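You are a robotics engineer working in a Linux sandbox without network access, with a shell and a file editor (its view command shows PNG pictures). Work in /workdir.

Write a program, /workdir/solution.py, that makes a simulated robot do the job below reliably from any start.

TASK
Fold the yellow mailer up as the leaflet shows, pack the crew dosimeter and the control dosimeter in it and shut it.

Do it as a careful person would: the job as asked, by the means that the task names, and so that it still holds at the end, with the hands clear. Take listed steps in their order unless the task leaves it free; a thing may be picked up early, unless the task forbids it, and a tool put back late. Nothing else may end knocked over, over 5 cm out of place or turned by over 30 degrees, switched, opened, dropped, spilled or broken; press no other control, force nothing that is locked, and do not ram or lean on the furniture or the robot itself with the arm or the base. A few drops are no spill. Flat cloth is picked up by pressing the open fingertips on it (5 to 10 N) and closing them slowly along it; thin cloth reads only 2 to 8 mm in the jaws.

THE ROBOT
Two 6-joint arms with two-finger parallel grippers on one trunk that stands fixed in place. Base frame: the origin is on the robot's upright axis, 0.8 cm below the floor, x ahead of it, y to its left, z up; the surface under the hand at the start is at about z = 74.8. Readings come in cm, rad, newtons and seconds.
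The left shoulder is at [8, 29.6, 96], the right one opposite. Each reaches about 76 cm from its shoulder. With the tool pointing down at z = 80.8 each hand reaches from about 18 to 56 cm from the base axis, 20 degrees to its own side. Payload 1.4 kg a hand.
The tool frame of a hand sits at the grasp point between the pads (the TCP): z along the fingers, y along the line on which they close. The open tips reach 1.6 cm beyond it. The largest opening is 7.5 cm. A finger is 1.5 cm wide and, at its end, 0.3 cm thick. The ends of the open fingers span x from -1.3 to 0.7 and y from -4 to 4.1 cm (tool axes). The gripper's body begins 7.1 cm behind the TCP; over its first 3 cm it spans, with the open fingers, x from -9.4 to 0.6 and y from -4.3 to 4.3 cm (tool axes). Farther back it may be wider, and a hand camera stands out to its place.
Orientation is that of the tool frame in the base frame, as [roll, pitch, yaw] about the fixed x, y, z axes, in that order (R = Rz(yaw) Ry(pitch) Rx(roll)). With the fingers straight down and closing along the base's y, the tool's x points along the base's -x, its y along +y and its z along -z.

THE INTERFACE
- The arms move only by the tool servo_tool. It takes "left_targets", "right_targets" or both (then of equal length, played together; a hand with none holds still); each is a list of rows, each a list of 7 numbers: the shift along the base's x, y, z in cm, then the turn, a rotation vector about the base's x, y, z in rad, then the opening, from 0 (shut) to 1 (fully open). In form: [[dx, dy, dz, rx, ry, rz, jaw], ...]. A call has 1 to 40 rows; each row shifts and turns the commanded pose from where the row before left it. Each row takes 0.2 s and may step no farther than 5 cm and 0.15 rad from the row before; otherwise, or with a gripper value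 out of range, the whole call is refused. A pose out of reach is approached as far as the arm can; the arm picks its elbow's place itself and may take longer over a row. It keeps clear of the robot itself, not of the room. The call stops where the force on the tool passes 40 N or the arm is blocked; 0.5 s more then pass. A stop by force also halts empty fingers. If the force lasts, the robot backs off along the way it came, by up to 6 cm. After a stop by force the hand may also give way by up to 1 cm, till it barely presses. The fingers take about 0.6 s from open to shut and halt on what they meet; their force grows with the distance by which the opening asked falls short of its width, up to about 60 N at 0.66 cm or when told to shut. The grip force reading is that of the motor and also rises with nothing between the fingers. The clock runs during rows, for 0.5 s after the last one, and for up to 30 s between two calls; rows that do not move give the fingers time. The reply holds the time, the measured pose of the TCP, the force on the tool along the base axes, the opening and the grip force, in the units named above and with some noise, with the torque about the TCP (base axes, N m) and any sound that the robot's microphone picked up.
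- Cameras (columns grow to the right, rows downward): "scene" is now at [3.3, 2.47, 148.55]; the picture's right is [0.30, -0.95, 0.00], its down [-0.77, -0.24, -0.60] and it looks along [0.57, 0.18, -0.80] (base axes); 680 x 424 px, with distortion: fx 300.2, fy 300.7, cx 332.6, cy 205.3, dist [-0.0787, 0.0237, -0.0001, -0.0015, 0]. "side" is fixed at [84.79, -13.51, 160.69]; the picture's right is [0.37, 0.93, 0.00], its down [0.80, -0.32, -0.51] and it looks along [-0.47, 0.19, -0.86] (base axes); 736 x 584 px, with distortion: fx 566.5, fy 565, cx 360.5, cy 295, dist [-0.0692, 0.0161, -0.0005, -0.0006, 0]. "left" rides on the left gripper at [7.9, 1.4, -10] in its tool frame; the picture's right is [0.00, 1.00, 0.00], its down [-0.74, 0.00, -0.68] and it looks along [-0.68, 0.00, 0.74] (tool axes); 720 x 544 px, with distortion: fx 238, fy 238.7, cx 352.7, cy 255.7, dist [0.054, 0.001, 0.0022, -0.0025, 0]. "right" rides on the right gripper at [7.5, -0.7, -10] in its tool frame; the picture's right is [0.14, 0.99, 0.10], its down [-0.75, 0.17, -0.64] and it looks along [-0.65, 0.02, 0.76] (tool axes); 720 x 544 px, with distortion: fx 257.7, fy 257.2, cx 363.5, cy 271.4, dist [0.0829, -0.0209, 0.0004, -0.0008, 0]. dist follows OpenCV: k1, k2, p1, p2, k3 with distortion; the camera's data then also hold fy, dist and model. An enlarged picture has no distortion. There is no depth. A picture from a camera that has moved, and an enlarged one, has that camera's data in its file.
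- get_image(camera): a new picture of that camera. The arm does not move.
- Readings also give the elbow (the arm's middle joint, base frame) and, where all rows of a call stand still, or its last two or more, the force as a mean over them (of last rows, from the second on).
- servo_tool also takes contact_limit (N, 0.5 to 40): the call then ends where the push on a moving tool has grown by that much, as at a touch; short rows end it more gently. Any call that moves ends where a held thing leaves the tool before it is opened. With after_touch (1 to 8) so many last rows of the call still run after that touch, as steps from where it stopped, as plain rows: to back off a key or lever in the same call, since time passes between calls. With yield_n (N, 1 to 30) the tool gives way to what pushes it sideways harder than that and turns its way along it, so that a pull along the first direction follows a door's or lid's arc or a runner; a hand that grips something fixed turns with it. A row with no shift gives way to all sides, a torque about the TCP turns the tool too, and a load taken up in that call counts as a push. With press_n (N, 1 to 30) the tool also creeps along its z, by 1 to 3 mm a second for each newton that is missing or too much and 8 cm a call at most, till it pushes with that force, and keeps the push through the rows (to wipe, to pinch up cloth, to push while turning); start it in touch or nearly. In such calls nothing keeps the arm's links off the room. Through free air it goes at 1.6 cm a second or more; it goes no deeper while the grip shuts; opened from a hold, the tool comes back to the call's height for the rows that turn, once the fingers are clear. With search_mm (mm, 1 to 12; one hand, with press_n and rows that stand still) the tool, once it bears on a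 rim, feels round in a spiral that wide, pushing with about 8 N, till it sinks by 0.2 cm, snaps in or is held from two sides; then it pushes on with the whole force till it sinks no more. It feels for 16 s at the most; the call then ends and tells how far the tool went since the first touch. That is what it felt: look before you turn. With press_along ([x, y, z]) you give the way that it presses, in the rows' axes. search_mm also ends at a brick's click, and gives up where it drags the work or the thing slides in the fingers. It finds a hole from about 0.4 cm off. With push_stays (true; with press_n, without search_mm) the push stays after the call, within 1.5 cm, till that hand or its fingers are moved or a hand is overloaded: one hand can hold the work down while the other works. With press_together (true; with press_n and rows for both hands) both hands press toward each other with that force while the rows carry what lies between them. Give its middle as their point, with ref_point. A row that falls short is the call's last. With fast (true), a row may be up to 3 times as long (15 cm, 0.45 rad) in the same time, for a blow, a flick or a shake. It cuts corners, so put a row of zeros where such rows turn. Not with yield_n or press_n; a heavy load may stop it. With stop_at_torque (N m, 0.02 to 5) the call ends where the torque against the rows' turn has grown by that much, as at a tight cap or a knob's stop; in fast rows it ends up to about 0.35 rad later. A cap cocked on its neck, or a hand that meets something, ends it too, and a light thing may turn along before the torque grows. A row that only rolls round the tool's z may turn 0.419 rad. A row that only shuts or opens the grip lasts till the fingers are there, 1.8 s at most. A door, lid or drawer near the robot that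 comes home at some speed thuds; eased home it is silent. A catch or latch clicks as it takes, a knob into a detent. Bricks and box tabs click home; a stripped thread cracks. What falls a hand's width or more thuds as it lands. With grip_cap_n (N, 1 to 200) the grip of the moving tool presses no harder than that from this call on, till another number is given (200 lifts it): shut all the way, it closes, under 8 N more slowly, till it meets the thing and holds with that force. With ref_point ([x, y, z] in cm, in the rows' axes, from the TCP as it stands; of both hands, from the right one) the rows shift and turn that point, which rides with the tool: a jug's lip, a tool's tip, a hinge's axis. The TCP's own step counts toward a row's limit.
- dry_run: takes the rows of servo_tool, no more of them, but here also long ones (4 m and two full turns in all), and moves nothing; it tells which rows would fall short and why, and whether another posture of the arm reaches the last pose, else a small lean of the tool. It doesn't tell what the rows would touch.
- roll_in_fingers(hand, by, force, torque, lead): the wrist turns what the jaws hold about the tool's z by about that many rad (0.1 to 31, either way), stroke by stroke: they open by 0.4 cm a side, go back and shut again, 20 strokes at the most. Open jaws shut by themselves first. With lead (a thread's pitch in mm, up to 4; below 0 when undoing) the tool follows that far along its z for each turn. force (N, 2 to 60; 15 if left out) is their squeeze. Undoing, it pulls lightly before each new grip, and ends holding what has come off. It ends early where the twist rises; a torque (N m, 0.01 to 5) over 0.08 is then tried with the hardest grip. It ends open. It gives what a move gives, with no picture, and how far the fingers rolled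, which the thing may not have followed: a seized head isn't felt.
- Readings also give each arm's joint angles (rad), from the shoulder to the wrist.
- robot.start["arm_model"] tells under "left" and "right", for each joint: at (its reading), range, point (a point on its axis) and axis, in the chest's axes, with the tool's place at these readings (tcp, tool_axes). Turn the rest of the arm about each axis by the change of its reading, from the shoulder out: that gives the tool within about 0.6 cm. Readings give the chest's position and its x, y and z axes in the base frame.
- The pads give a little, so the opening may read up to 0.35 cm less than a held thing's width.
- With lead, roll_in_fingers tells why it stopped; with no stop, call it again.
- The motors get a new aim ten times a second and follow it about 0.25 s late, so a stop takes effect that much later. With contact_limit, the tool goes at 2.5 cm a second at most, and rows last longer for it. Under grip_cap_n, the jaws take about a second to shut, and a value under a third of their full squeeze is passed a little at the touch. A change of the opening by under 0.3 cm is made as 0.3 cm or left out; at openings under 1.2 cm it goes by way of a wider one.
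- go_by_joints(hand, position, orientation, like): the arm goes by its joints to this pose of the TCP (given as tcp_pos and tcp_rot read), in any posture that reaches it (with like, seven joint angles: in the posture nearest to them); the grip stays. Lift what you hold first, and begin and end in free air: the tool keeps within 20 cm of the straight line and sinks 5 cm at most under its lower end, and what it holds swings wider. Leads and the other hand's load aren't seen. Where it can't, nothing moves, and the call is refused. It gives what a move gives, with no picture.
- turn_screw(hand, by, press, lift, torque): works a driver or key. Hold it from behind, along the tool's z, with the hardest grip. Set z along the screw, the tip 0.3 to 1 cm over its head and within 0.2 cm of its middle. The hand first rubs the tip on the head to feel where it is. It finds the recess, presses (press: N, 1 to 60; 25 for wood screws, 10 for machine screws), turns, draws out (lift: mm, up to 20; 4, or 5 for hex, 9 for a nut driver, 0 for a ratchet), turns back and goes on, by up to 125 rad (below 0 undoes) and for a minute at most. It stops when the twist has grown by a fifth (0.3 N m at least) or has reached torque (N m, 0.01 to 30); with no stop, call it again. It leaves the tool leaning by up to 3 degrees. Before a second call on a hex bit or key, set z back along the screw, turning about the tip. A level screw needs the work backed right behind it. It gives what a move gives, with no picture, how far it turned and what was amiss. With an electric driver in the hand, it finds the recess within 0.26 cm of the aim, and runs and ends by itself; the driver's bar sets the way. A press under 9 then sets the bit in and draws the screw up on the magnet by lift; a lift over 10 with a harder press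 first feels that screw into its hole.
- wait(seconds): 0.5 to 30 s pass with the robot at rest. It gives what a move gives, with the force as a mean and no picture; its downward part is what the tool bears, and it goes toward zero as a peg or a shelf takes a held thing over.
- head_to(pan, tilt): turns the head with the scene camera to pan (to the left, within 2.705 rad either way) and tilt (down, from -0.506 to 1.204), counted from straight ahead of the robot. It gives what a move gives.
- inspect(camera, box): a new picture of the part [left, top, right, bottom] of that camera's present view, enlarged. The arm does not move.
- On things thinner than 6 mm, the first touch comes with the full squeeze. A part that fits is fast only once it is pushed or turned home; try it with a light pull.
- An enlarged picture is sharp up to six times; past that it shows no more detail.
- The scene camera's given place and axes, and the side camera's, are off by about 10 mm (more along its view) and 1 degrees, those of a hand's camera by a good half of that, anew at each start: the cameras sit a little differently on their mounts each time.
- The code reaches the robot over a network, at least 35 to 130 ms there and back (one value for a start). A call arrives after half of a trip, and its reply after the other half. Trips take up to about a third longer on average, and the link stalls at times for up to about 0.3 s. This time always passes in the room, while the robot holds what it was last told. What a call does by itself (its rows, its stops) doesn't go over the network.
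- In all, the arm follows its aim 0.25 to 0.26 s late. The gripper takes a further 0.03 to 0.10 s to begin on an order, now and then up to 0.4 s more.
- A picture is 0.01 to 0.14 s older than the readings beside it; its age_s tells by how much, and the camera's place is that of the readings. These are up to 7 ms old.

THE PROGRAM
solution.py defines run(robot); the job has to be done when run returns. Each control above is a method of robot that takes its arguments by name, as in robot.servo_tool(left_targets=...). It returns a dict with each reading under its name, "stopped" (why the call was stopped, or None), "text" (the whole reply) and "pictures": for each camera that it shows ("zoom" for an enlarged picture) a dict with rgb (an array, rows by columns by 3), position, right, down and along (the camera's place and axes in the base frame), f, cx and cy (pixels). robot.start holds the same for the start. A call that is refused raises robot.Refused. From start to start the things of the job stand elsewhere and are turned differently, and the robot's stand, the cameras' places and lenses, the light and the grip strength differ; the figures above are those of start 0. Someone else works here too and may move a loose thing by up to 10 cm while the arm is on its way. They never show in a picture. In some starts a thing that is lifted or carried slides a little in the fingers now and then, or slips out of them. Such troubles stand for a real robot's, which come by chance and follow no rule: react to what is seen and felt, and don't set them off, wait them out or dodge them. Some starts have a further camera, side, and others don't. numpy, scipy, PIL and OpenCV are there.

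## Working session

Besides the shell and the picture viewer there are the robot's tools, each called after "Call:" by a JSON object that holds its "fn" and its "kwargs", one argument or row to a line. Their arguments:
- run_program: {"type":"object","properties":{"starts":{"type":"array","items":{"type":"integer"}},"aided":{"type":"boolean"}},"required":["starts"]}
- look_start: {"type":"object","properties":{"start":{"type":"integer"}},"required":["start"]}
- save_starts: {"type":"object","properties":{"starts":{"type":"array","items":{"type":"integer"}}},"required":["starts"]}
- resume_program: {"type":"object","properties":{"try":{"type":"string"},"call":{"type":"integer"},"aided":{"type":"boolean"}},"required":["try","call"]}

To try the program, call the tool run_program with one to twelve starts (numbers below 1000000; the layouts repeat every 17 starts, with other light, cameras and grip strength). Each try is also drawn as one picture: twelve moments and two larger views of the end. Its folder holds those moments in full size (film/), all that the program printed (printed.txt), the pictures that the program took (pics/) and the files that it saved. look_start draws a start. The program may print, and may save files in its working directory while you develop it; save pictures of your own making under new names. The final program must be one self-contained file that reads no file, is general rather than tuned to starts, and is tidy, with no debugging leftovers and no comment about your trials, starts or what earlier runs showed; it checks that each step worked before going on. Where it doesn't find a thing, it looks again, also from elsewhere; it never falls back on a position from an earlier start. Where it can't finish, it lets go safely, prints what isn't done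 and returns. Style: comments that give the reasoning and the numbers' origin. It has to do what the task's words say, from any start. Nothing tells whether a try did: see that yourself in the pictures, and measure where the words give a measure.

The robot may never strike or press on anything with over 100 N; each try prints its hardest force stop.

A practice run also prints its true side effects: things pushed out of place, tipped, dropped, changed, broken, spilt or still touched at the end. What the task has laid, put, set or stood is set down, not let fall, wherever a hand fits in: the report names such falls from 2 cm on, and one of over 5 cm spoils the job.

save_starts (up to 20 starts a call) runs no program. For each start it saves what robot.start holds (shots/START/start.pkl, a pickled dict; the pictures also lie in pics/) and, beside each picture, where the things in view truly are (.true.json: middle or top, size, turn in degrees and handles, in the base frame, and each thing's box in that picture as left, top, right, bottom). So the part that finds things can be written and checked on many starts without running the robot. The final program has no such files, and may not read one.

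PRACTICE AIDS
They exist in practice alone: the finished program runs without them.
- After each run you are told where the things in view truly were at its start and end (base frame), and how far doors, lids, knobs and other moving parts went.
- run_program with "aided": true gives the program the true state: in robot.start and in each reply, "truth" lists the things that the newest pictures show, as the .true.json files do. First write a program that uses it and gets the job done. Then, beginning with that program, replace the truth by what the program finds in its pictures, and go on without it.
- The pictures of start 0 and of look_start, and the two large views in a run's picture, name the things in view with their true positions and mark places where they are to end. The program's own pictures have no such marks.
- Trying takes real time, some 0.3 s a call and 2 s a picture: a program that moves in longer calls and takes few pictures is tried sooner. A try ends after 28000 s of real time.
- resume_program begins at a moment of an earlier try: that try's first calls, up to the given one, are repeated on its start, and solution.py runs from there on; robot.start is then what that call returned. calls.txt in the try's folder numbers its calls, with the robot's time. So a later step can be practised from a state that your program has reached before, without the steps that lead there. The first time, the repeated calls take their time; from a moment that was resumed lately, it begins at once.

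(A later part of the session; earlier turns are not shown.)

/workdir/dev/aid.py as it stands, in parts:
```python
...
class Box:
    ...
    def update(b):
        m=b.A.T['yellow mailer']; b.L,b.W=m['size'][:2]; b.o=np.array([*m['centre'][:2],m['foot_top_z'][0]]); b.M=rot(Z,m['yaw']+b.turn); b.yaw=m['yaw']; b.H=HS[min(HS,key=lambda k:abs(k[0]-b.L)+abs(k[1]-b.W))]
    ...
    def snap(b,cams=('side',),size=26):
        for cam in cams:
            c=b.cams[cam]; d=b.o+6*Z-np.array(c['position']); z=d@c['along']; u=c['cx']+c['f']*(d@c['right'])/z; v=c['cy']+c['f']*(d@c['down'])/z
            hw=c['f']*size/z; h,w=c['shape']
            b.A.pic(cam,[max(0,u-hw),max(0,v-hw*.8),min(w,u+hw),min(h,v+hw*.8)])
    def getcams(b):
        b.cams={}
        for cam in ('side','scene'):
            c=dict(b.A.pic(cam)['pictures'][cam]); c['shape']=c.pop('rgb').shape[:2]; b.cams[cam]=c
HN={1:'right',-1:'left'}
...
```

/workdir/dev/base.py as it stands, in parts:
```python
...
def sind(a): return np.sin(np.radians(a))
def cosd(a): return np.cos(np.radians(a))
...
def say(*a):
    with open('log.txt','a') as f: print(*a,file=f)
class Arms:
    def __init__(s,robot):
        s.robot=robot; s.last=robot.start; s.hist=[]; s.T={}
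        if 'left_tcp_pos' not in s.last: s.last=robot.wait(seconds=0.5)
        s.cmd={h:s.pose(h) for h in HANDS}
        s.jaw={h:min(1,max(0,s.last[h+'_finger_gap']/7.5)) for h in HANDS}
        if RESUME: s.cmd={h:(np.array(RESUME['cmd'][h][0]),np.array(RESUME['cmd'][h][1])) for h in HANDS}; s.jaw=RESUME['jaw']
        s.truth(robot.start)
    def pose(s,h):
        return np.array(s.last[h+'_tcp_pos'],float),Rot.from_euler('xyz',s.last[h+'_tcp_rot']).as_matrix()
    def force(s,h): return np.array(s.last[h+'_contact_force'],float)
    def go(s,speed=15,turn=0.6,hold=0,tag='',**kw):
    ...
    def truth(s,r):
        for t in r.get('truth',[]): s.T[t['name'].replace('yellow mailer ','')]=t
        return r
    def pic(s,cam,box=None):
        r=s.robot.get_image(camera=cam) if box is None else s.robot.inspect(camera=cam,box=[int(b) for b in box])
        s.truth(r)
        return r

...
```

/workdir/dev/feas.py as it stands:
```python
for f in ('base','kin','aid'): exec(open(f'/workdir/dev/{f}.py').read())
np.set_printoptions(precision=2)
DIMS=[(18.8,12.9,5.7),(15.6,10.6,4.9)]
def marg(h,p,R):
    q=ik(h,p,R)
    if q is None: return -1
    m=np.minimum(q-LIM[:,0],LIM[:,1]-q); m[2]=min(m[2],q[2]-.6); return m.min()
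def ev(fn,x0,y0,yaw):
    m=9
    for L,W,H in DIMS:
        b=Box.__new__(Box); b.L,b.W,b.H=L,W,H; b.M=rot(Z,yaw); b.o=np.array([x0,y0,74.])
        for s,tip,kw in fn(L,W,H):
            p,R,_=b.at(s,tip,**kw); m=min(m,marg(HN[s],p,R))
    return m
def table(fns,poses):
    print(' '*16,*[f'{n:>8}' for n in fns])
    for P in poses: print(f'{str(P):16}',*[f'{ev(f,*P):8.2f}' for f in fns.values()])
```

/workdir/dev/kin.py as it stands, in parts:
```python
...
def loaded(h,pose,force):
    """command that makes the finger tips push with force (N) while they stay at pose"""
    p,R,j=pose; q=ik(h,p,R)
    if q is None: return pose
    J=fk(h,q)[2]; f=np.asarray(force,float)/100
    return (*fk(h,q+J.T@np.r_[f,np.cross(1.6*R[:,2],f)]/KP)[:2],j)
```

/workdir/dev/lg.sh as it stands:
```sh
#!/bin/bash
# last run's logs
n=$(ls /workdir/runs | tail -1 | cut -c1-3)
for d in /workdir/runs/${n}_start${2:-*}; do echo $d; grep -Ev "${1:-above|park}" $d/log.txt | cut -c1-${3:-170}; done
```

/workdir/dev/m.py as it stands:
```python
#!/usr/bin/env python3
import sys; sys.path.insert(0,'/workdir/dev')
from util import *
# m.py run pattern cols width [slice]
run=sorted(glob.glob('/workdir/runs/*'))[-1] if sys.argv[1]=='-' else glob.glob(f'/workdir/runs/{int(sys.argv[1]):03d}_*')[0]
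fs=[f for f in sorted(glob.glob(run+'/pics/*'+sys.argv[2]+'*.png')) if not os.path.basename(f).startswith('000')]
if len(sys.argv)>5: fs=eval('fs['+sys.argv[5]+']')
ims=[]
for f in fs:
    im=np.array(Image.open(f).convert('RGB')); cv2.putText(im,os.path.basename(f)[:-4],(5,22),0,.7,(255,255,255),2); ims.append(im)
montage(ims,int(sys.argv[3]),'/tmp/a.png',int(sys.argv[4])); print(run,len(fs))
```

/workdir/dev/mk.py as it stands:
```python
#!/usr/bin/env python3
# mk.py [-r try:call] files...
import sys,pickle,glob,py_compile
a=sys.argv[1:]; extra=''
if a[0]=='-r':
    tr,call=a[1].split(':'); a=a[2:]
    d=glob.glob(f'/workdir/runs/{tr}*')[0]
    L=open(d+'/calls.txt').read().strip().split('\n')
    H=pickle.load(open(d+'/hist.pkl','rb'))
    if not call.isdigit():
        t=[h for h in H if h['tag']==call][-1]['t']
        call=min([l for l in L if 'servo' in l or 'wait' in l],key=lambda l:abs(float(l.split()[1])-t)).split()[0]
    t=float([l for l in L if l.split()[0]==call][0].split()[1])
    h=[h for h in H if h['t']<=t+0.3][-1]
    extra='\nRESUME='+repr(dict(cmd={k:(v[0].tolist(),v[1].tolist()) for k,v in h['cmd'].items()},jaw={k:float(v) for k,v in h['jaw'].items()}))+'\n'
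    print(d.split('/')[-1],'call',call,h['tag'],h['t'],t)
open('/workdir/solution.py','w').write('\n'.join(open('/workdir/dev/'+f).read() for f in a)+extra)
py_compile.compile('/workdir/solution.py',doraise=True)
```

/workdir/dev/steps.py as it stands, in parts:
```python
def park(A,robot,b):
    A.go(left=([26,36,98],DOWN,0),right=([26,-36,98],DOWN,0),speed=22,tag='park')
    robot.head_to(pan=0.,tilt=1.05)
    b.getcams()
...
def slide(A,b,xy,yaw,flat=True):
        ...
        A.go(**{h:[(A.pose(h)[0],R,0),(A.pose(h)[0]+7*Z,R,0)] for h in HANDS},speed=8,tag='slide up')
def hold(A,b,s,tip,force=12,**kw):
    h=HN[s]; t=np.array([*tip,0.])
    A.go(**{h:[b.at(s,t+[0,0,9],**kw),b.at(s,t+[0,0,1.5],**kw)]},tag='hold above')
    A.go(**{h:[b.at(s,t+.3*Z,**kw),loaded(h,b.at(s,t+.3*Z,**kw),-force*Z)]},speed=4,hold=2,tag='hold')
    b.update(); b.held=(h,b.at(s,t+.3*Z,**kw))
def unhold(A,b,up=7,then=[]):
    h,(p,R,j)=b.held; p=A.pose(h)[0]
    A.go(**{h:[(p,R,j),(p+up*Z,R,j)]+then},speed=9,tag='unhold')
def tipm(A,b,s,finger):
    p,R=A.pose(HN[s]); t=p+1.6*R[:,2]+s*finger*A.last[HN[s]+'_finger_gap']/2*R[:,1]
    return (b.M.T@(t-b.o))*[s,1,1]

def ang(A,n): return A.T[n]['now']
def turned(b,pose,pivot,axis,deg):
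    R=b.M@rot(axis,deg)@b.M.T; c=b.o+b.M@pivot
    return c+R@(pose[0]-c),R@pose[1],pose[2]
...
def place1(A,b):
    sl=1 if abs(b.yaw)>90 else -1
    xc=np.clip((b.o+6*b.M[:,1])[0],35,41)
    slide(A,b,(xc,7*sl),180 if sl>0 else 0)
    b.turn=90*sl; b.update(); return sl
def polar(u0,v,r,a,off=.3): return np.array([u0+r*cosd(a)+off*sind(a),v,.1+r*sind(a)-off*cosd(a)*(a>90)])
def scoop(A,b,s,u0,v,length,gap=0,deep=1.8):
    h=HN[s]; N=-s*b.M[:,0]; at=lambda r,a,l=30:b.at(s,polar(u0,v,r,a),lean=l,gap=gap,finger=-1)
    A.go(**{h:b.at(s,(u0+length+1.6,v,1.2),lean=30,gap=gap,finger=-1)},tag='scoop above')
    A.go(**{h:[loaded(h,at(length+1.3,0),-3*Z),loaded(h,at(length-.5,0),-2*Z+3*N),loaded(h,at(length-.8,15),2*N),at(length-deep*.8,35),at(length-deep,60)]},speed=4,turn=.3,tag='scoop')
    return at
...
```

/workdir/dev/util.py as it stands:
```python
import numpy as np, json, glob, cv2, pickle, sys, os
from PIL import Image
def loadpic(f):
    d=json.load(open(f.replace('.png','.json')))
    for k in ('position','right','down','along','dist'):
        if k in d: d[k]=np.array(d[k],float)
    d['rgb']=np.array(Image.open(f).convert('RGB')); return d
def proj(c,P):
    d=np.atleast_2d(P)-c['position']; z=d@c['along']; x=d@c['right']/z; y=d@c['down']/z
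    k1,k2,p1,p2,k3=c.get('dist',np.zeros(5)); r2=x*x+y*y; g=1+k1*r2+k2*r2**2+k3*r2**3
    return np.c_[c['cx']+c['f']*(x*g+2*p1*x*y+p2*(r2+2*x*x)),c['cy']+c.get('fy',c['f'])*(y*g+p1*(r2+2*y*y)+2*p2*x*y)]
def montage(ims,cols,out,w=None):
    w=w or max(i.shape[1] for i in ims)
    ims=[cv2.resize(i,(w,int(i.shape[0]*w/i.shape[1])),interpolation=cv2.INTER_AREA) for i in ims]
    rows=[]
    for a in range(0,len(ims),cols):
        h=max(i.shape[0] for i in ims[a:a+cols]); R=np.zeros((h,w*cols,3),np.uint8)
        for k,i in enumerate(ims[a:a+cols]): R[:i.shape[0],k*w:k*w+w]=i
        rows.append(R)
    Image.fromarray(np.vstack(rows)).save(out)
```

View /workdir/start0/pics/000_side.png

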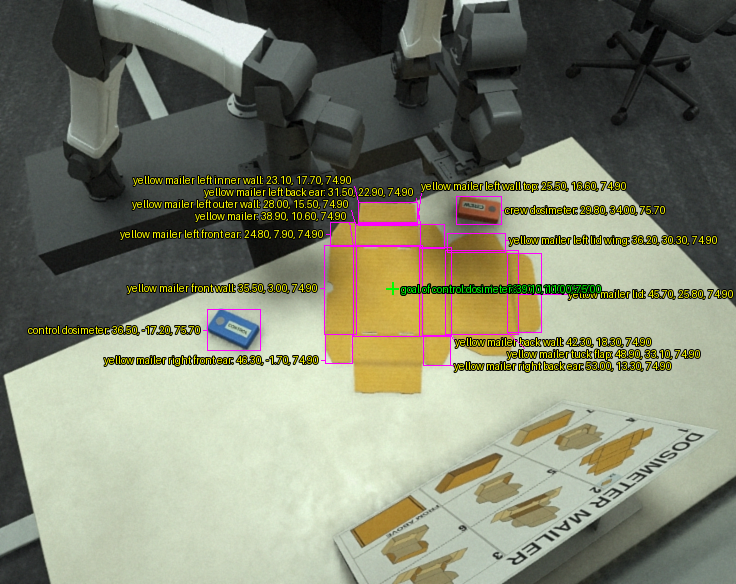

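View /workdir/start0/pics/000_scene.png

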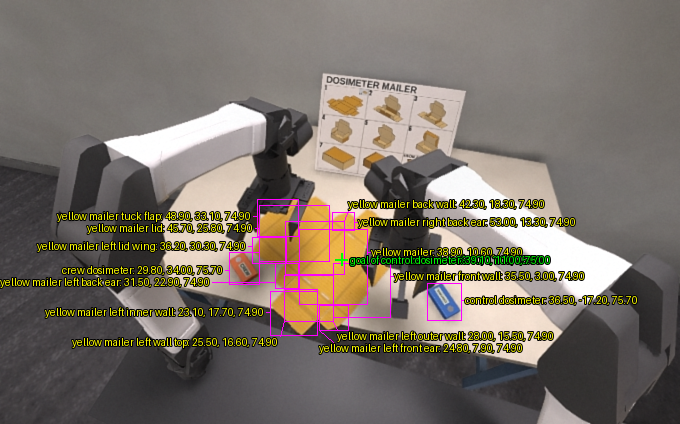

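```bash
cd /workdir/dev; python3 - <<'E'
s=open('steps.py').read()
s=s[:s.index('def scoop')]
open('steps.py','w').write(s)
E
cat > p1.py <<'E'
def ear_bite(A,b,s,top=45,r=2.4):
    L,W,H=b.L,b.W,b.H; h=HN[s]; N=-s*b.M[:,0]
    e=np.array([W/2+H-.3,L/2-.22+r,0])
    at=lambda t,a=0:turned(b,b.at(s,t,lean=-5),t*[s,1,1],X,a*.6)
    A.go(**{h:[at(e+1.2*X+5*Z),at(e+1.2*X+1.2*Z)]},tag='edge above')
    A.go(**{h:[loaded(h,at(e+1.2*X),-3*Z),loaded(h,at(e-.8*X),-3*Z+3*N),loaded(h,at(e-.8*X),-3*Z+4*N)]},speed=4,turn=.2,tag='edge push')
    t=tipm(A,b,s,-1); say('   contact',(t-e).round(2)); arc=lambda a:t+r*((cosd(a)-1)*Y+sind(a)*Z)
    A.go(**{h:[loaded(h,at(arc(k*top),k*top),5.8*N+min(1,3*k)*1.5*Z) for k in np.linspace(0,1,8)]},speed=5,turn=.7,tag='ear up')
    A.go(**{h:[at(arc(top)+1.5*X,top),at(e+3*X+2.5*Z)]},speed=8,tag='edge off'); b.update()
def front_up(A,b,s):
    L,W,H=b.L,b.W,b.H; h=HN[s]; N=-s*b.M[:,0]; ear=('right' if s>0 else 'left')+' front ear'
    hold(A,b,-s,(W/2-3.5,L/2+2.5),lean=32,force=16)
    A.go(**{HN[-s]:loaded(HN[-s],b.held[1],-16*Z-2*N)},speed=4,tag='ff')
    for _ in range(3):
        ear_bite(A,b,s)
        if ang(A,ear)>7: break
    v=L/2+2.7; at=lambda r,a,gap=3,l=None:b.at(s,polar(W/2,v,r,a,0),lean=min(55,90-a) if l is None else l,gap=gap,finger=-1)
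    A.go(**{h:b.at(s,(W/2+H+1.5,v,1.3),lean=55,gap=3,finger=-1)},tag='scoop above')
    A.go(**{h:[loaded(h,at(H+1,0),-2.5*Z),loaded(h,at(H-2,0),-2*Z+3*N)]},speed=4,tag='scoop'); say('   tip',tipm(A,b,s,-1)-[W/2+H,v,0]); b.snap(size=16)
    A.go(**{h:[loaded(h,at(H-2.2,15,2),N),at(H-2.2,28,0)]},speed=3,grip_cap_n=25,hold=5,tag='pinch'); b.snap(size=16)
    A.go(**{h:[at(H-2.2,a,0) for a in (35,50,65,75)]},speed=4,tag='F 75'); b.snap(size=16)
    A.go(**{h:[at(H-2.2,55,0),at(H-2.2,45,2.5),at(H+2,40,2.5)]},speed=5,tag='let go'); b.snap(size=16); b.update()
    v=L/2-2.5; r=H-1.6; at=lambda a,r=r:b.at(s,polar(W/2,v,r,a),lean=30)
    A.go(**{h:[at(15,H+2.5),at(15,H),at(35),at(60)]},speed=6,tag='F 60')
    A.go(**{h:[at(a) for a in (80,100,120,140,160)]+[loaded(h,at(170),-3*Z)]},speed=6,hold=2,tag='F over'); b.snap(size=16)
    A.go(**{h:[at(a) for a in (160,140,120,100,80)]+[b.at(s,(W/2+4,v,8),lean=25)]},speed=8,tag='F done')
    unhold(A,b,7,[b.at(-s,(28,0,9),lean=10)]); b.update()
E
cat > e11.py <<'E'
def main(robot):
    A=Arms(robot); b=Box(A)
    park(A,robot,b)
    sl=place1(A,b)
    A.go(left=b.at(-1,(14,5,9),lean=10),right=b.at(1,(14,5,9),lean=10),tag='placed')
    front_up(A,b,-sl)
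E
./mk.py base.py kin.py aid.py steps.py p1.py e11.py
```

```text
(no output)
```

Call:
{"fn": "run_program", "kwargs": {
  "starts": [4,2],
  "aided": true
}}

```text
start 4: the program ran to its end; ended at 76 s after 40 calls; force stops 0; side effects: none; picture: runs/035_start4/film.png
truly, at the start (base frame, cm): yellow mailer middle [34.5, 8.2, 73.1], turned 167.0 degrees; crew dosimeter middle [39.2, 33.5, 74.0], turned 178.0 degrees; yellow mailer inside top [34.4, 7.7, 73.2], turned 167.0 degrees; control dosimeter middle [24.7, -35.6, 74.0], turned 143.0 degrees; yellow mailer lid middle [30.3, -9.6, 73.1], turned to 0.0 degrees (shut 90.0, open 0.0); yellow mailer left lid wing middle [39.1, -12.0, 73.1], turned to 0.0 degrees (shut 90.0, open 0.0); yellow mailer back wall middle [32.4, -0.8, 73.1], turned to -0.0 degrees (shut 90.0, open 0.0); yellow mailer tuck flap middle [28.3, -18.1, 73.1], turned to -0.0 degrees (shut 90.0, open 0.0); yellow mailer right lid wing middle [21.3, -7.8, 73.1], turned to 0.0 degrees (shut 90.0, open 0.0); yellow mailer left back ear middle [42.5, -3.0, 73.1], turned to 0.0 degrees (shut 90.0, open 0.0); yellow mailer right back ear middle [22.3, 1.8, 73.1], turned to 0.0 degrees (shut 90.0, open 0.0); yellow mailer left outer wall middle [44.8, 5.7, 73.1], turned to 0.0 degrees (shut 90.0, open 0.0); yellow mailer left wall top middle [47.8, 5.0, 73.1], turned to 0.0 degrees (shut 90.0, open 0.0); yellow mailer right outer wall middle [24.1, 10.6, 73.1], turned to -0.0 degrees (shut 90.0, open 0.0); yellow mailer left inner wall middle [50.8, 4.3, 73.1], turned to 0.0 degrees (shut 90.0, open 0.0); yellow mailer right wall top middle [21.1, 11.3, 73.1], turned to -0.0 degrees (shut 90.0, open 0.0)
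truly, at the end (base frame, cm): yellow mailer middle [34.5, 6.4, 73.1], turned 180.0 degrees; crew dosimeter middle [39.2, 33.5, 74.0], turned 178.0 degrees; yellow mailer inside top [34.5, 5.9, 73.2], turned 180.0 degrees; control dosimeter middle [24.7, -35.6, 74.0], turned 143.0 degrees; yellow mailer left front ear middle [44.8, 14.0, 75.5], turned to 11.5 degrees (shut 90.0, open 0.0); yellow mailer front wall middle [34.5, 14.5, 75.3], turned to 49.5 degrees (shut 90.0, open 0.0); yellow mailer tuck flap middle [34.4, -20.7, 73.1], turned to 0.0 degrees (shut 90.0, open 0.0); yellow mailer lid middle [34.4, -11.9, 73.2], turned to -0.0 degrees (shut 90.0, open 0.0); yellow mailer left outer wall middle [45.2, 6.3, 73.1], turned to -0.0 degrees (shut 90.0, open 0.0); yellow mailer right lid wing middle [25.3, -12.2, 73.2], turned to 0.3 degrees (shut 90.0, open 0.0); yellow mailer left wall top middle [48.2, 6.3, 73.2], turned to 1.3 degrees (shut 90.0, open 0.0); yellow mailer left lid wing middle [43.6, -12.2, 73.2], turned to 1.4 degrees (shut 90.0, open 0.0); yellow mailer right front ear middle [24.2, 14.5, 75.2], turned to 0.0 degrees (shut 90.0, open 0.0); yellow mailer left inner wall middle [51.3, 6.3, 73.2], turned to 0.0 degrees (shut 90.0, open 0.0); yellow mailer back wall middle [34.5, -2.9, 73.2], turned to 0.0 degrees (shut 90.0, open 0.0); yellow mailer right outer wall middle [23.8, 6.4, 73.2], turned to 0.0 degrees (shut 90.0, open 0.0)
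truly, parts that move: yellow mailer lid turns from 90 (shut) to 0 (open) degrees: 0 at the start, 0 to 0 on the way, -0 at the end; yellow mailer left lid wing turns from 90 (shut) to 0 (open) degrees: 0 at the start, 0 to 1.4 on the way, 1.4 at the end; yellow mailer back wall turns from 90 (shut) to 0 (open) degrees: -0 at the start, -0 to -0 on the way, 0 at the end; yellow mailer tuck flap turns from 90 (shut) to 0 (open) degrees: -0 at the start, -0 to -0 on the way, 0 at the end; yellow mailer right lid wing turns from 90 (shut) to 0 (open) degrees: 0 at the start, 0 to 0.3 on the way, 0.3 at the end; yellow mailer left back ear turns from 90 (shut) to 0 (open) degrees: 0 at the start, 0 to 1.3 on the way, 1.3 at the end; yellow mailer right back ear turns from 90 (shut) to 0 (open) degrees: 0 at the start, 0 to 0.3 on the way, 0.3 at the end; yellow mailer left outer wall turns from 90 (shut) to 0 (open) degrees: 0 at the start, 0 to 0.2 on the way, -0 at the end

start 2: the program ran to its end; ended at 28 s after 15 calls; force stops 0; side effects: none; picture: runs/035_start2/film.png
truly, at the start (base frame, cm): yellow mailer middle [41.5, 1.8, 74.5], turned -86.0 degrees; crew dosimeter middle [55.3, 28.2, 75.4], turned -135.0 degrees; yellow mailer inside top [42.0, 1.9, 74.6], turned -86.0 degrees; control dosimeter middle [35.5, -31.3, 75.4], turned 84.0 degrees; yellow mailer right front ear middle [33.3, -9.5, 74.5], turned to -0.0 degrees (shut 90.0, open 0.0); yellow mailer right wall top middle [42.4, -11.8, 74.5], turned to 0.0 degrees (shut 90.0, open 0.0); yellow mailer right outer wall middle [42.2, -9.0, 74.5], turned to 0.0 degrees (shut 90.0, open 0.0); yellow mailer right inner wall middle [42.6, -14.6, 74.5], turned to 0.0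 degrees (shut 90.0, open 0.0); yellow mailer front wall middle [32.5, 1.3, 74.5], turned to 0.0 degrees (shut 90.0, open 0.0); yellow mailer right back ear middle [51.1, -8.4, 74.5], turned to 0.0 degrees (shut 90.0, open 0.0); yellow mailer left front ear middle [32.0, 12.0, 74.5], turned to -0.0 degrees (shut 90.0, open 0.0); yellow mailer back wall middle [50.6, 2.4, 74.5], turned to -0.0 degrees (shut 90.0, open 0.0); yellow mailer left outer wall middle [40.8, 12.6, 74.5], turned to 0.0 degrees (shut 90.0, open 0.0); yellow mailer left wall top middle [40.7, 15.5, 74.5], turned to 0.0 degrees (shut 90.0, open 0.0); yellow mailer right lid wing middle [60.4, -6.3, 74.5], turned to 0.0 degrees (shut 90.0, open 0.0); yellow mailer left back ear middle [49.7, 13.2, 74.5], turned to 0.0 degrees (shut 90.0, open 0.0)
truly, at the end (base frame, cm): yellow mailer middle [41.7, -7.0, 74.5], turned -4.0 degrees; crew dosimeter middle [55.3, 28.2, 75.4], turned -135.0 degrees; yellow mailer inside top [41.7, -6.6, 74.6], turned -4.0 degrees; control dosimeter middle [35.5, -31.3, 75.4], turned 84.0 degrees; yellow mailer right back ear middle [53.0, 1.1, 74.5], turned to 0.1 degrees (shut 90.0, open 0.0); yellow mailer right lid wing middle [52.2, 10.6, 74.5], turned to 0.1 degrees (shut 90.0, open 0.0); yellow mailer back wall middle [42.3, 2.0, 74.5], turned to -0.0 degrees (shut 90.0, open 0.0); yellow mailer front wall middle [41.1, -16.0, 74.5], turned to 0.0 degrees (shut 90.0, open 0.0); yellow mailer right front ear middle [51.9, -16.6, 74.5], turned to 0.0 degrees (shut 90.0, open 0.0); yellow mailer lid middle [42.9, 11.0, 74.5], turned to 0.0 degrees (shut 90.0, open 0.0); yellow mailer right outer wall middle [52.5, -7.8, 74.5], turned to 0.0 degrees (shut 90.0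, open 0.0); yellow mailer right wall top middle [55.3, -7.9, 74.5], turned to 0.0 degrees (shut 90.0, open 0.0); yellow mailer right inner wall middle [58.1, -8.1, 74.5], turned to 0.0 degrees (shut 90.0, open 0.0); yellow mailer tuck flap middle [43.5, 19.6, 74.5], turned to 0.0 degrees (shut 90.0, open 0.0); yellow mailer left front ear middle [30.3, -15.2, 74.5], turned to 0.0 degrees (shut 90.0, open 0.0); yellow mailer left lid wing middle [33.6, 11.8, 74.5], turned to 0.1 degrees (shut 90.0, open 0.0)
truly, parts that move: yellow mailer right front ear turns from 90 (shut) to 0 (open) degrees: -0 at the start, -0 to -0 on the way, 0 at the end; yellow mailer right wall top turns from 90 (shut) to 0 (open) degrees: 0 at the start, 0 to 0 on the way, 0 at the end; yellow mailer right outer wall turns from 90 (shut) to 0 (open) degrees: 0 at the start, 0 to 0 on the way, 0 at the end; yellow mailer right inner wall turns from 90 (shut) to 0 (open) degrees: 0 at the start, 0 to 0 on the way, 0 at the end; yellow mailer front wall turns from 90 (shut) to 0 (open) degrees: 0 at the start, 0 to 0.1 on the way, 0 at the end; yellow mailer right back ear turns from 90 (shut) to 0 (open) degrees: 0 at the start, 0 to 0.1 on the way, 0.1 at the end; yellow mailer left front ear turns from 90 (shut) to 0 (open) degrees: -0 at the start, -0 to -0 on the way, 0 at the end; yellow mailer back wall turns from 90 (shut) to 0 (open) degrees: -0 at the start, -0 to -0 on the way, -0 at the end
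IK! hold above left 1 7 -1 None
HALT hold above ["left hand out of reach, approached as far as the arm can: row 2 (row 2: the arm can't take that pose from this posture; short by 1.1 cm and 0.035 rad)"]
```

```bash
cd /workdir; dev/lg.sh 'above|park|slid|tips' 4 200; dev/m.py - zoom 3 500
```

```text
/workdir/runs/035_start4
17.7 placed | l e[-0.2  0.1 -0.3] F[ 1. -0. -0.] g0.0 | r e[-0.1 -0.  -0.3] F[ 3.  1. -0.] g0.0 :: [34.8, 7.1, 73.2] 177/0 
23.6 hold | r e[3.6 4.6 7.2] F[ 0. -0. 17.] g0.0 :: [34.8, 7.1, 73.2] 177/0 
24.6 ff | r e[3.3 3.7 6.9] F[ 1. -3. 17.] g0.0 :: [34.8, 7.1, 73.2] 177/0 
28.5 edge push | l e[-0.   2.8  0.6] F[-3.  7.  2.] g0.0 :: [34.8, 7.1, 73.2] 177/0 
   contact [-0.2 -0.1 -0. ]
30.8 ear up | l e[ 0.   0.5 -0.2] F[ 2. -0. -1.] g0.0 :: [34.8, 7.1, 73.2] 177/0 lfe=2
32.9 edge off | l e[-0.1 -0.   0.1] F[-2.  0.  0.] g0.0 :: [34.8, 7.1, 73.2] 177/0 lfe=2
36.7 edge push | l e[-0.   2.8  0.7] F[-0.  6.  4.] g0.0 :: [34.8, 7.1, 73.2] 177/0 lfe=2
   contact [-0.2 -0.1  0. ]
38.8 ear up | l e[-0.3  3.2 -0.8] F[ 3.  5. -1.] g0.0 :: [34.8, 7.1, 73.2] 177/0 F=12 lfe=20
41.1 edge off | l e[-0.1 -0.   0.1] F[-3.  2.  1.] g0.0 :: [34.8, 7.1, 73.2] 177/0 lfe=6
44.9 edge push | l e[0.  2.8 0.6] F[-1.  6.  4.] g0.0 :: [34.8, 7.1, 73.2] 177/0 lfe=5
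   contact [-0.2 -0.  -0. ]
47.0 ear up | l e[-0.4  3.2 -0.8] F[2. 5. 1.] g0.0 :: [34.8, 7.1, 73.2] 177/0 F=10 lfe=32
49.2 edge off | l e[-0.   0.   0.1] F[-2.  0.  1.] g0.0 :: [34.8, 7.1, 73.2] 177/0 lfe=11
54.0 scoop | l e[0.7 1.1 0.5] F[2. 2. 0.] g3.0 :: [34.8, 7.1, 73.2] 177/0 lfe=15
   tip [-1.5  0.3  0.2]
56.4 pinch | l e[ 0.  -0.1  0.2] F[1. 0. 1.] g0.13 :: [34.7, 7.0, 73.2] 177/0 F=31
58.9 F 75 | l e[ 0.1 -0.   0.2] F[-3.  1.  0.] g0.13 :: [34.7, 7.0, 73.2] 177/0 F=72
61.5 let go | l e[-0. -0. -0.] F[-2. -0.  1.] g2.48 :: [34.7, 7.0, 73.2] 177/0 F=34 lfe=12
64.7 F 60 | l e[-0.2  0.6 -0.4] F[0. 2. 0.] g0.0 :: [34.7, 7.0, 73.2] 177/0 F=54 lfe=12
68.1 F over | l e[ 0.3  2.9 -0. ] F[-1.  7.  2.] g0.0 :: [34.7, 6.8, 73.2] 178/0 F=83 lfe=12
70.8 F done | l e[-0.3 -0.1 -0.4] F[-0. -1. -1.] g0.0 :: [34.5, 6.3, 73.2] 180/0 F=50 lfe=12
76.1 unhold | r e[-0.   0.3 -0. ] F[ 2. -0. -1.] g0.0 :: [34.5, 6.4, 73.1] 180/0 F=50 lfe=12
/workdir/runs/035_start4 5
```

View /tmp/a.png

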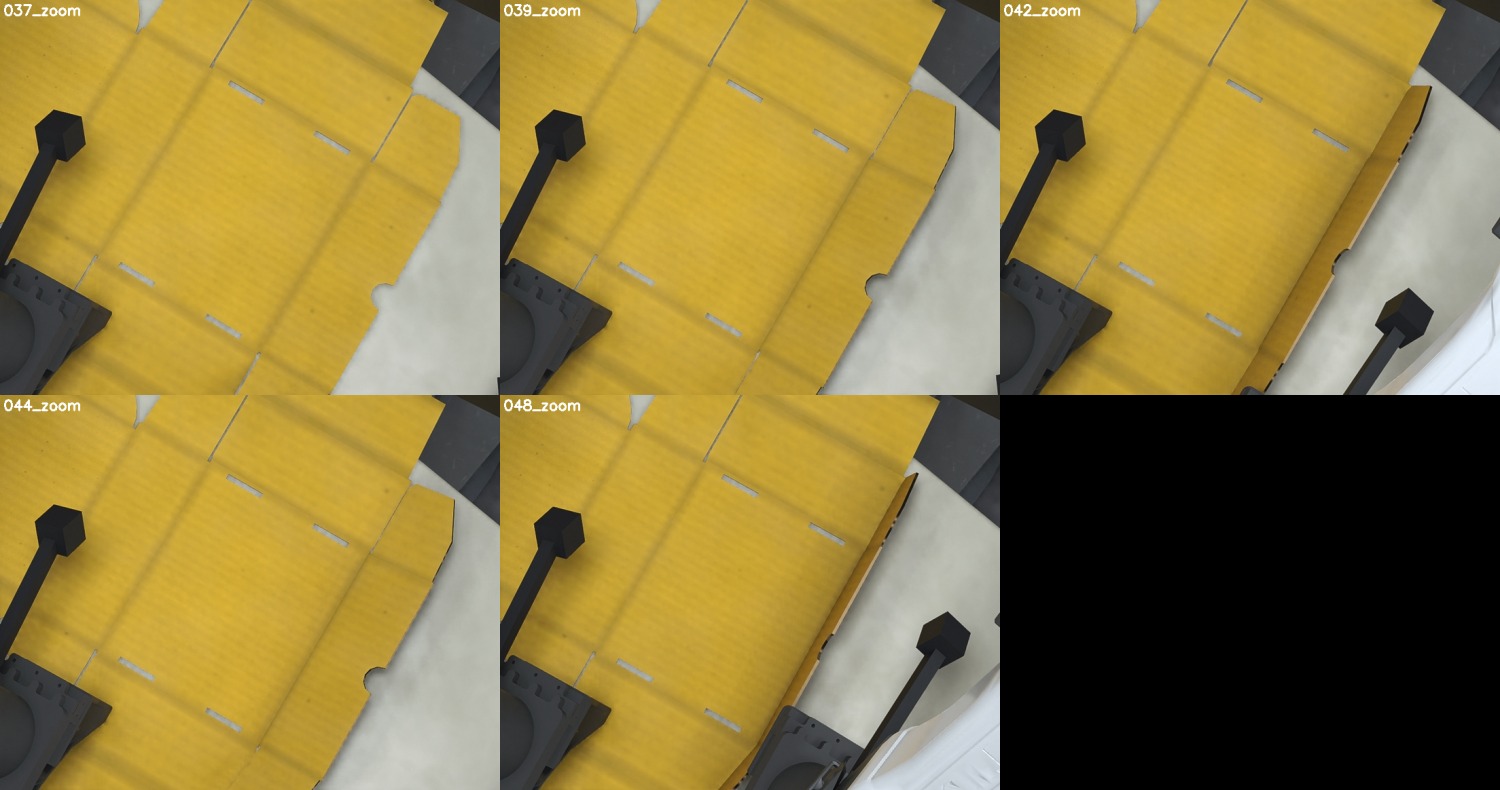

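```bash
cd /workdir/dev
cat > /tmp/f.py <<'E'
exec(open('/workdir/dev/feas.py').read())
fns=dict(
 hold=lambda L,W,H:[(1,(W/2-3.5,L/2+2.5,z),dict(lean=32)) for z in (0,4)],
 hold4=lambda L,W,H:[(1,(W/2-2.5,L/2+3.5,z),dict(lean=25,pitch=15)) for z in (0,4)],
 cham=lambda L,W,H:[(1,(W/2+H-1,L/2+4.3,z),dict(lean=-5,az=-30,pitch=p)) for z,p in ((0,0),(4,0),(3,20))],
 cham15=lambda L,W,H:[(1,(W/2+H-1,L/2+4.3,z),dict(lean=-5,az=-30,pitch=p)) for z,p in ((0,12),(4,12),(3,30))],
 scoop=lambda L,W,H:[(1,(W/2+H-2,L/2+2.7,0),dict(lean=55)),(1,(W/2+1,L/2+2.7,3),dict(lean=15))],
 over=lambda L,W,H:[(1,(W/2-4,L/2-2.5,0),dict(lean=30)),(1,(W/2-2,L/2-2.5,4),dict(lean=30))],
 holdB=lambda L,W,H:[(1,(-W/2-1.5,0,z),dict(lean=30)) for z in (0,4)],
 tuck=lambda L,W,H:[(1,(1.5*W+1.9*H,0,0),dict(lean=-5)),(1,(1.5*W+1.9*H-2,0,8),dict(lean=-30)),(1,(1.5*W+1.9*H+2,0,0),dict(lean=55))],
)
table(fns,[(x,y,-90+90) for x in (35,37,39) for y in (-4,0,4,7)])
E
python3 /tmp/f.py
```

```text
                     hold    hold4     cham   cham15    scoop     over    holdB     tuck
(35, -4, 0)         -1.00    -1.00    -1.00    -1.00    -1.00    -1.00     0.25    -1.00
(35, 0, 0)          -1.00    -1.00    -1.00    -1.00    -1.00    -1.00     0.15    -1.00
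(35, 4, 0)          -1.00    -1.00    -1.00    -1.00    -1.00    -1.00    -0.01    -1.00
(35, 7, 0)          -1.00    -1.00    -1.00    -1.00    -1.00    -1.00    -1.00    -1.00
(37, -4, 0)         -1.00    -1.00    -1.00    -1.00    -1.00    -1.00     0.18    -1.00
(37, 0, 0)          -1.00    -1.00    -1.00    -1.00    -1.00    -1.00     0.06    -1.00
(37, 4, 0)          -1.00    -1.00    -1.00    -1.00    -1.00    -1.00    -1.00    -1.00
(37, 7, 0)          -1.00    -1.00    -1.00    -1.00    -1.00    -1.00    -1.00    -1.00
(39, -4, 0)         -1.00    -1.00    -1.00    -1.00    -1.00    -1.00     0.09    -1.00
(39, 0, 0)          -1.00    -1.00    -1.00    -1.00    -1.00    -1.00    -0.05    -1.00
(39, 4, 0)          -1.00    -1.00    -1.00    -1.00    -1.00    -1.00    -1.00    -1.00
(39, 7, 0)          -1.00    -1.00    -1.00    -1.00    -1.00    -1.00    -1.00    -1.00
```

```bash
cd /workdir/dev; sed -i 's/-90+90/-90/; s/(-4,0,4,7)/(-7,-4,0,4,7)/' /tmp/f.py; python3 /tmp/f.py
```

```text
                     hold    hold4     cham   cham15    scoop     over    holdB     tuck
(35, -7, -90)        0.76     1.09     0.51     0.89     0.58     0.95     1.10     0.19
(35, -4, -90)        0.73     1.05     0.41     0.84     0.58     0.97     1.12     0.31
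(35, 0, -90)         0.65     0.97     0.22     0.73     0.54     0.97     1.02     0.47
(35, 4, -90)         0.55     0.87    -0.16     0.58     0.40     0.87     0.86     0.40
(35, 7, -90)         0.44     0.77    -1.00     0.43     0.25     0.78     0.71     0.32
(37, -7, -90)        0.61     0.98     0.33     0.78     0.52     0.88     1.09     0.14
(37, -4, -90)        0.57     0.93     0.20     0.71     0.46     0.91     1.06     0.27
(37, 0, -90)         0.49     0.85    -0.11     0.59     0.35     0.85     0.92     0.43
(37, 4, -90)         0.36     0.75    -1.00     0.42     0.17     0.74     0.75     0.36
(37, 7, -90)         0.23     0.64    -1.00     0.24    -0.06     0.64     0.60     0.29
(39, -7, -90)        0.43     0.85     0.06     0.64     0.33     0.82     1.04     0.09
(39, -4, -90)        0.38     0.81    -0.21     0.56     0.25     0.79     0.95     0.22
(39, 0, -90)         0.28     0.72    -1.00     0.42     0.09     0.71     0.81     0.38
(39, 4, -90)         0.12     0.60    -1.00     0.22    -1.00     0.60     0.63     0.33
(39, 7, -90)        -0.12     0.49    -1.00    -0.04    -1.00     0.49     0.47     0.24
```

```bash
cd /workdir/dev; python3 - <<'E'
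s=open('steps.py').read()
s=s.replace("""    xc=np.clip((b.o+6*b.M[:,1])[0],35,41)
    slide(A,b,(xc,7*sl)""","""    xc=np.clip((b.o+6*b.M[:,1])[0]-5,35,37.5)
    slide(A,b,(xc,4*sl)""").replace("t+[0,0,9]","t+[0,0,up]").replace("def hold(A,b,s,tip,force=12,**kw)","def hold(A,b,s,tip,force=12,up=5,**kw)")
open('steps.py','w').write(s)
E
cat > p1.py <<'E'
def ear_bite(A,b,s,top=42,r=4.3,l0=-5,f=5.3):
    L,W,H=b.L,b.W,b.H; h=HN[s]; n=-np.array([cosd(30),sind(30),0]); N=b.M@(n*[s,1,1])
    e=np.array([W/2+H-1.15,L/2-.22+r,0])
    at=lambda t,a=0:turned(b,b.at(s,t,lean=l0,az=-30,pitch=8),t*[s,1,1],X,a*.8)
    A.go(**{h:[at(e-1.2*n+3*Z),at(e-1.2*n+1.2*Z)]},tag='edge above')
    A.go(**{h:[loaded(h,at(e-1.2*n),-3*Z),loaded(h,at(e+.8*n),-3*Z+3*N),loaded(h,at(e+.8*n),-3*Z+4*N)]},speed=4,turn=.2,tag='edge push')
    t=tipm(A,b,s,-1); say('   contact',(t-e).round(2)); arc=lambda a:t+r*((cosd(a)-1)*Y+sind(a)*Z)
    A.go(**{h:[loaded(h,at(arc(k*top),k*top),f*N+min(1,3*k)*1.5*Z) for k in np.linspace(0,1,8)]},speed=5,turn=.7,tag='ear up')
    A.go(**{h:[at(arc(top)-1.5*n,top),at(e+3*X+2.5*Z)]},speed=8,tag='edge off'); b.update()
def front_up(A,b,s):
    L,W,H=b.L,b.W,b.H; h=HN[s]; N=-s*b.M[:,0]; ear=('right' if s>0 else 'left')+' front ear'
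    hold(A,b,-s,(W/2-3,L/2-2.5),lean=30,pitch=10,force=16)
    A.go(**{HN[-s]:loaded(HN[-s],b.held[1],-16*Z-2*N)},speed=4,tag='ff')
    for k in range(5):
        ear_bite(A,b,s,l0=(-5,-9,-2,-12,-6)[k])
        if ang(A,ear)>7: break
    v=L/2+2.7; at=lambda r,a,gap=3,l=None:b.at(s,polar(W/2,v,r,a,0),lean=min(55,90-a) if l is None else l,gap=gap,finger=-1)
    A.go(**{h:b.at(s,(W/2+H+1.5,v,1.3),lean=55,gap=3,finger=-1)},tag='scoop above')
    A.go(**{h:[loaded(h,at(H+1,0),-2.5*Z),loaded(h,at(H-2,0),-2*Z+3*N)]},speed=4,tag='scoop'); say('   tip',tipm(A,b,s,-1)-[W/2+H,v,0])
    A.go(**{h:[loaded(h,at(H-2.2,15,2),N),at(H-2.2,28,0)]},speed=3,grip_cap_n=25,hold=5,tag='pinch')
    out=lambda d,g=0:turned(b,at(H-2.2,70,g),np.array([s*W/2,L/2-.22,0]),[s*cosd(70),0,sind(70)],-s*d)
    A.go(**{h:[at(H-2.2,a,0) for a in (35,50,70)]+[out(12),out(24)]},speed=4,tag='F 70'); b.snap(size=16)
    A.go(**{h:[out(10),at(H-2.2,55,0),at(H-2.2,40,2.5),at(H+2,35,2.5)]},speed=5,tag='let go'); b.update()
    v=L/2-2.5; r=H-1.6; at=lambda a,r=r:b.at(s,polar(W/2,v,r,a),lean=30)
    A.go(**{h:[at(15,H+2.5),at(15,H),at(35),at(60)]},speed=6,tag='F 60')
    A.go(**{h:[loaded(h,at(a),2.5*(sind(a)*N+cosd(a)*Z)) for a in (80,100,120,140,160)]+[loaded(h,at(170),-5*Z)]},speed=6,hold=2,tag='F over'); b.snap(size=16)
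    A.go(**{h:[at(a) for a in (160,140,120,100,80)]+[b.at(s,(W/2+4,v,8),lean=25)]},speed=8,tag='F done')
    unhold(A,b,7,[b.at(-s,(28,0,9),lean=10)]); b.update()
def long_bite(A,b,s,u0,len1,len2,v,top=24,f=4,l0=-5,ratio=.75):
    h=HN[s]; N=-s*b.M[:,0]; n=-X
    edge=lambda a:np.array([u0+len1*cosd(a)+len2*cosd(1.4*a),v,len1*sind(a)+len2*sind(1.4*a)]); e=edge(0)
    at=lambda t,l:b.at(s,t,lean=l)
    A.go(**{h:[at(e-1.2*n+4*Z,l0),at(e-1.2*n+1.2*Z,l0)]},tag='edge above')
    A.go(**{h:[loaded(h,at(e-1.2*n,l0),-3*Z),loaded(h,at(e+.8*n,l0),-3*Z+3*N),loaded(h,at(e+.8*n,l0),-2.5*Z+5*N)]},speed=4,turn=.2,tag='edge push')
    d=tipm(A,b,s,-1)-e; say('   contact',d.round(2))
    P=[loaded(h,at(edge(a)+d,l0-1.4*a*ratio),(f+(a<1))*(cosd(a)*N-sind(a)*Z)+1.5*Z) for a in np.linspace(0,top,9)]
    A.go(**{h:P},speed=8,turn=.7,tag='edge up')
    A.go(**{h:[at(edge(top)+d+[1,0,1],l0-1.4*top*ratio),at(e-2*n+(edge(top)[2]+1)*Z,10)]},speed=8,tag='edge off')
    b.update()
def back_up(A,b,s):
    L,W,H=b.L,b.W,b.H; h=HN[s]; t=.89*H; N=-s*b.M[:,0]
    hold(A,b,-s,(-W/2-1.5,0),lean=25,force=12,up=8)
    for k in range(5):
        long_bite(A,b,s,W/2+H,W-.2,t,0,l0=(-5,-9,-2,-12,-6)[k])
        if ang(A,'lid')>3: break
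    unhold(A,b,2); hold(A,b,-s,(.5,0),lean=18,force=12,up=2)
    R=H+W-.2+t; at=lambda r,a,l:b.at(s,polar(W/2,0,r,a),lean=l)
    A.go(**{h:[at(R+3,8,55),at(R+2,2,55)]},speed=10,tag='under above')
    A.go(**{h:[loaded(h,at(R+1.2,0,55),-2.5*Z),loaded(h,at(R-1.6,0,55),-2*Z+3*N)]},speed=5,tag='under'); say('   tip',tipm(A,b,s,-1)-[W/2+R,0,0])
    A.go(**{h:[at(*x) for x in ((R-1.9,7,55),(R-2.1,15,55),(R-2.5,30,58),(R-3.5,45,60),(R-6,60,60),(R-10,75,60))]},speed=10,tag='B 75'); b.snap()
    r=H-1.6; push=lambda a,l,f=2.5:loaded(h,at(r,a,l),f*(sind(a)*N+cosd(a)*Z))
    A.go(**{h:[at(R-14,80,55),at(r,80,50)]},speed=8,tag='B low'); b.snap()
    A.go(**{h:[push(95,45),push(112,40),push(130,35)]},speed=6,tag='B 130'); b.snap()
    unhold(A,b,0,[b.at(-s,(2,0,H+1.5),lean=25),b.at(-s,(W/2+4,0,H+2),lean=30),b.at(-s,(W/2+14,0,H+3),lean=30)]); b.snap()
    A.go(**{h:[push(145,32),push(160,30),push(170,30,5)]},speed=6,hold=2,tag='B over'); b.snap()
    A.go(**{h:[at(r,a,l) for a,l in ((160,32),(140,36),(120,42),(100,50),(80,50))]+[b.at(s,(W/2+10,0,5),lean=45)]},speed=6,tag='B done'); b.snap()
E
cat > e11.py <<'E'
def main(robot):
    A=Arms(robot); b=Box(A)
    park(A,robot,b)
    sl=place1(A,b)
    A.go(left=b.at(-1,(14,5,9),lean=10),right=b.at(1,(14,5,9),lean=10),tag='placed')
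    front_up(A,b,-sl)
    back_up(A,b,sl)
E
sed -i "s/for cam in ('side','scene'):/for cam in [c for c in ('side','scene') if c=='scene' or b.A.side]:/; s/        for cam in cams:/        for cam in [c if c in b.cams else 'scene' for c in cams]:/" aid.py
python3 - <<'E'
s=open('base.py').read()
s=s.replace("        s.truth(robot.start)\n","""        s.truth(robot.start)
        try: s.pic('side'); s.side=True
        except robot.Refused: s.side=False
""",1)
open('base.py','w').write(s)
E
./mk.py base.py kin.py aid.py steps.py p1.py e11.py
```

```text
(no output)
```

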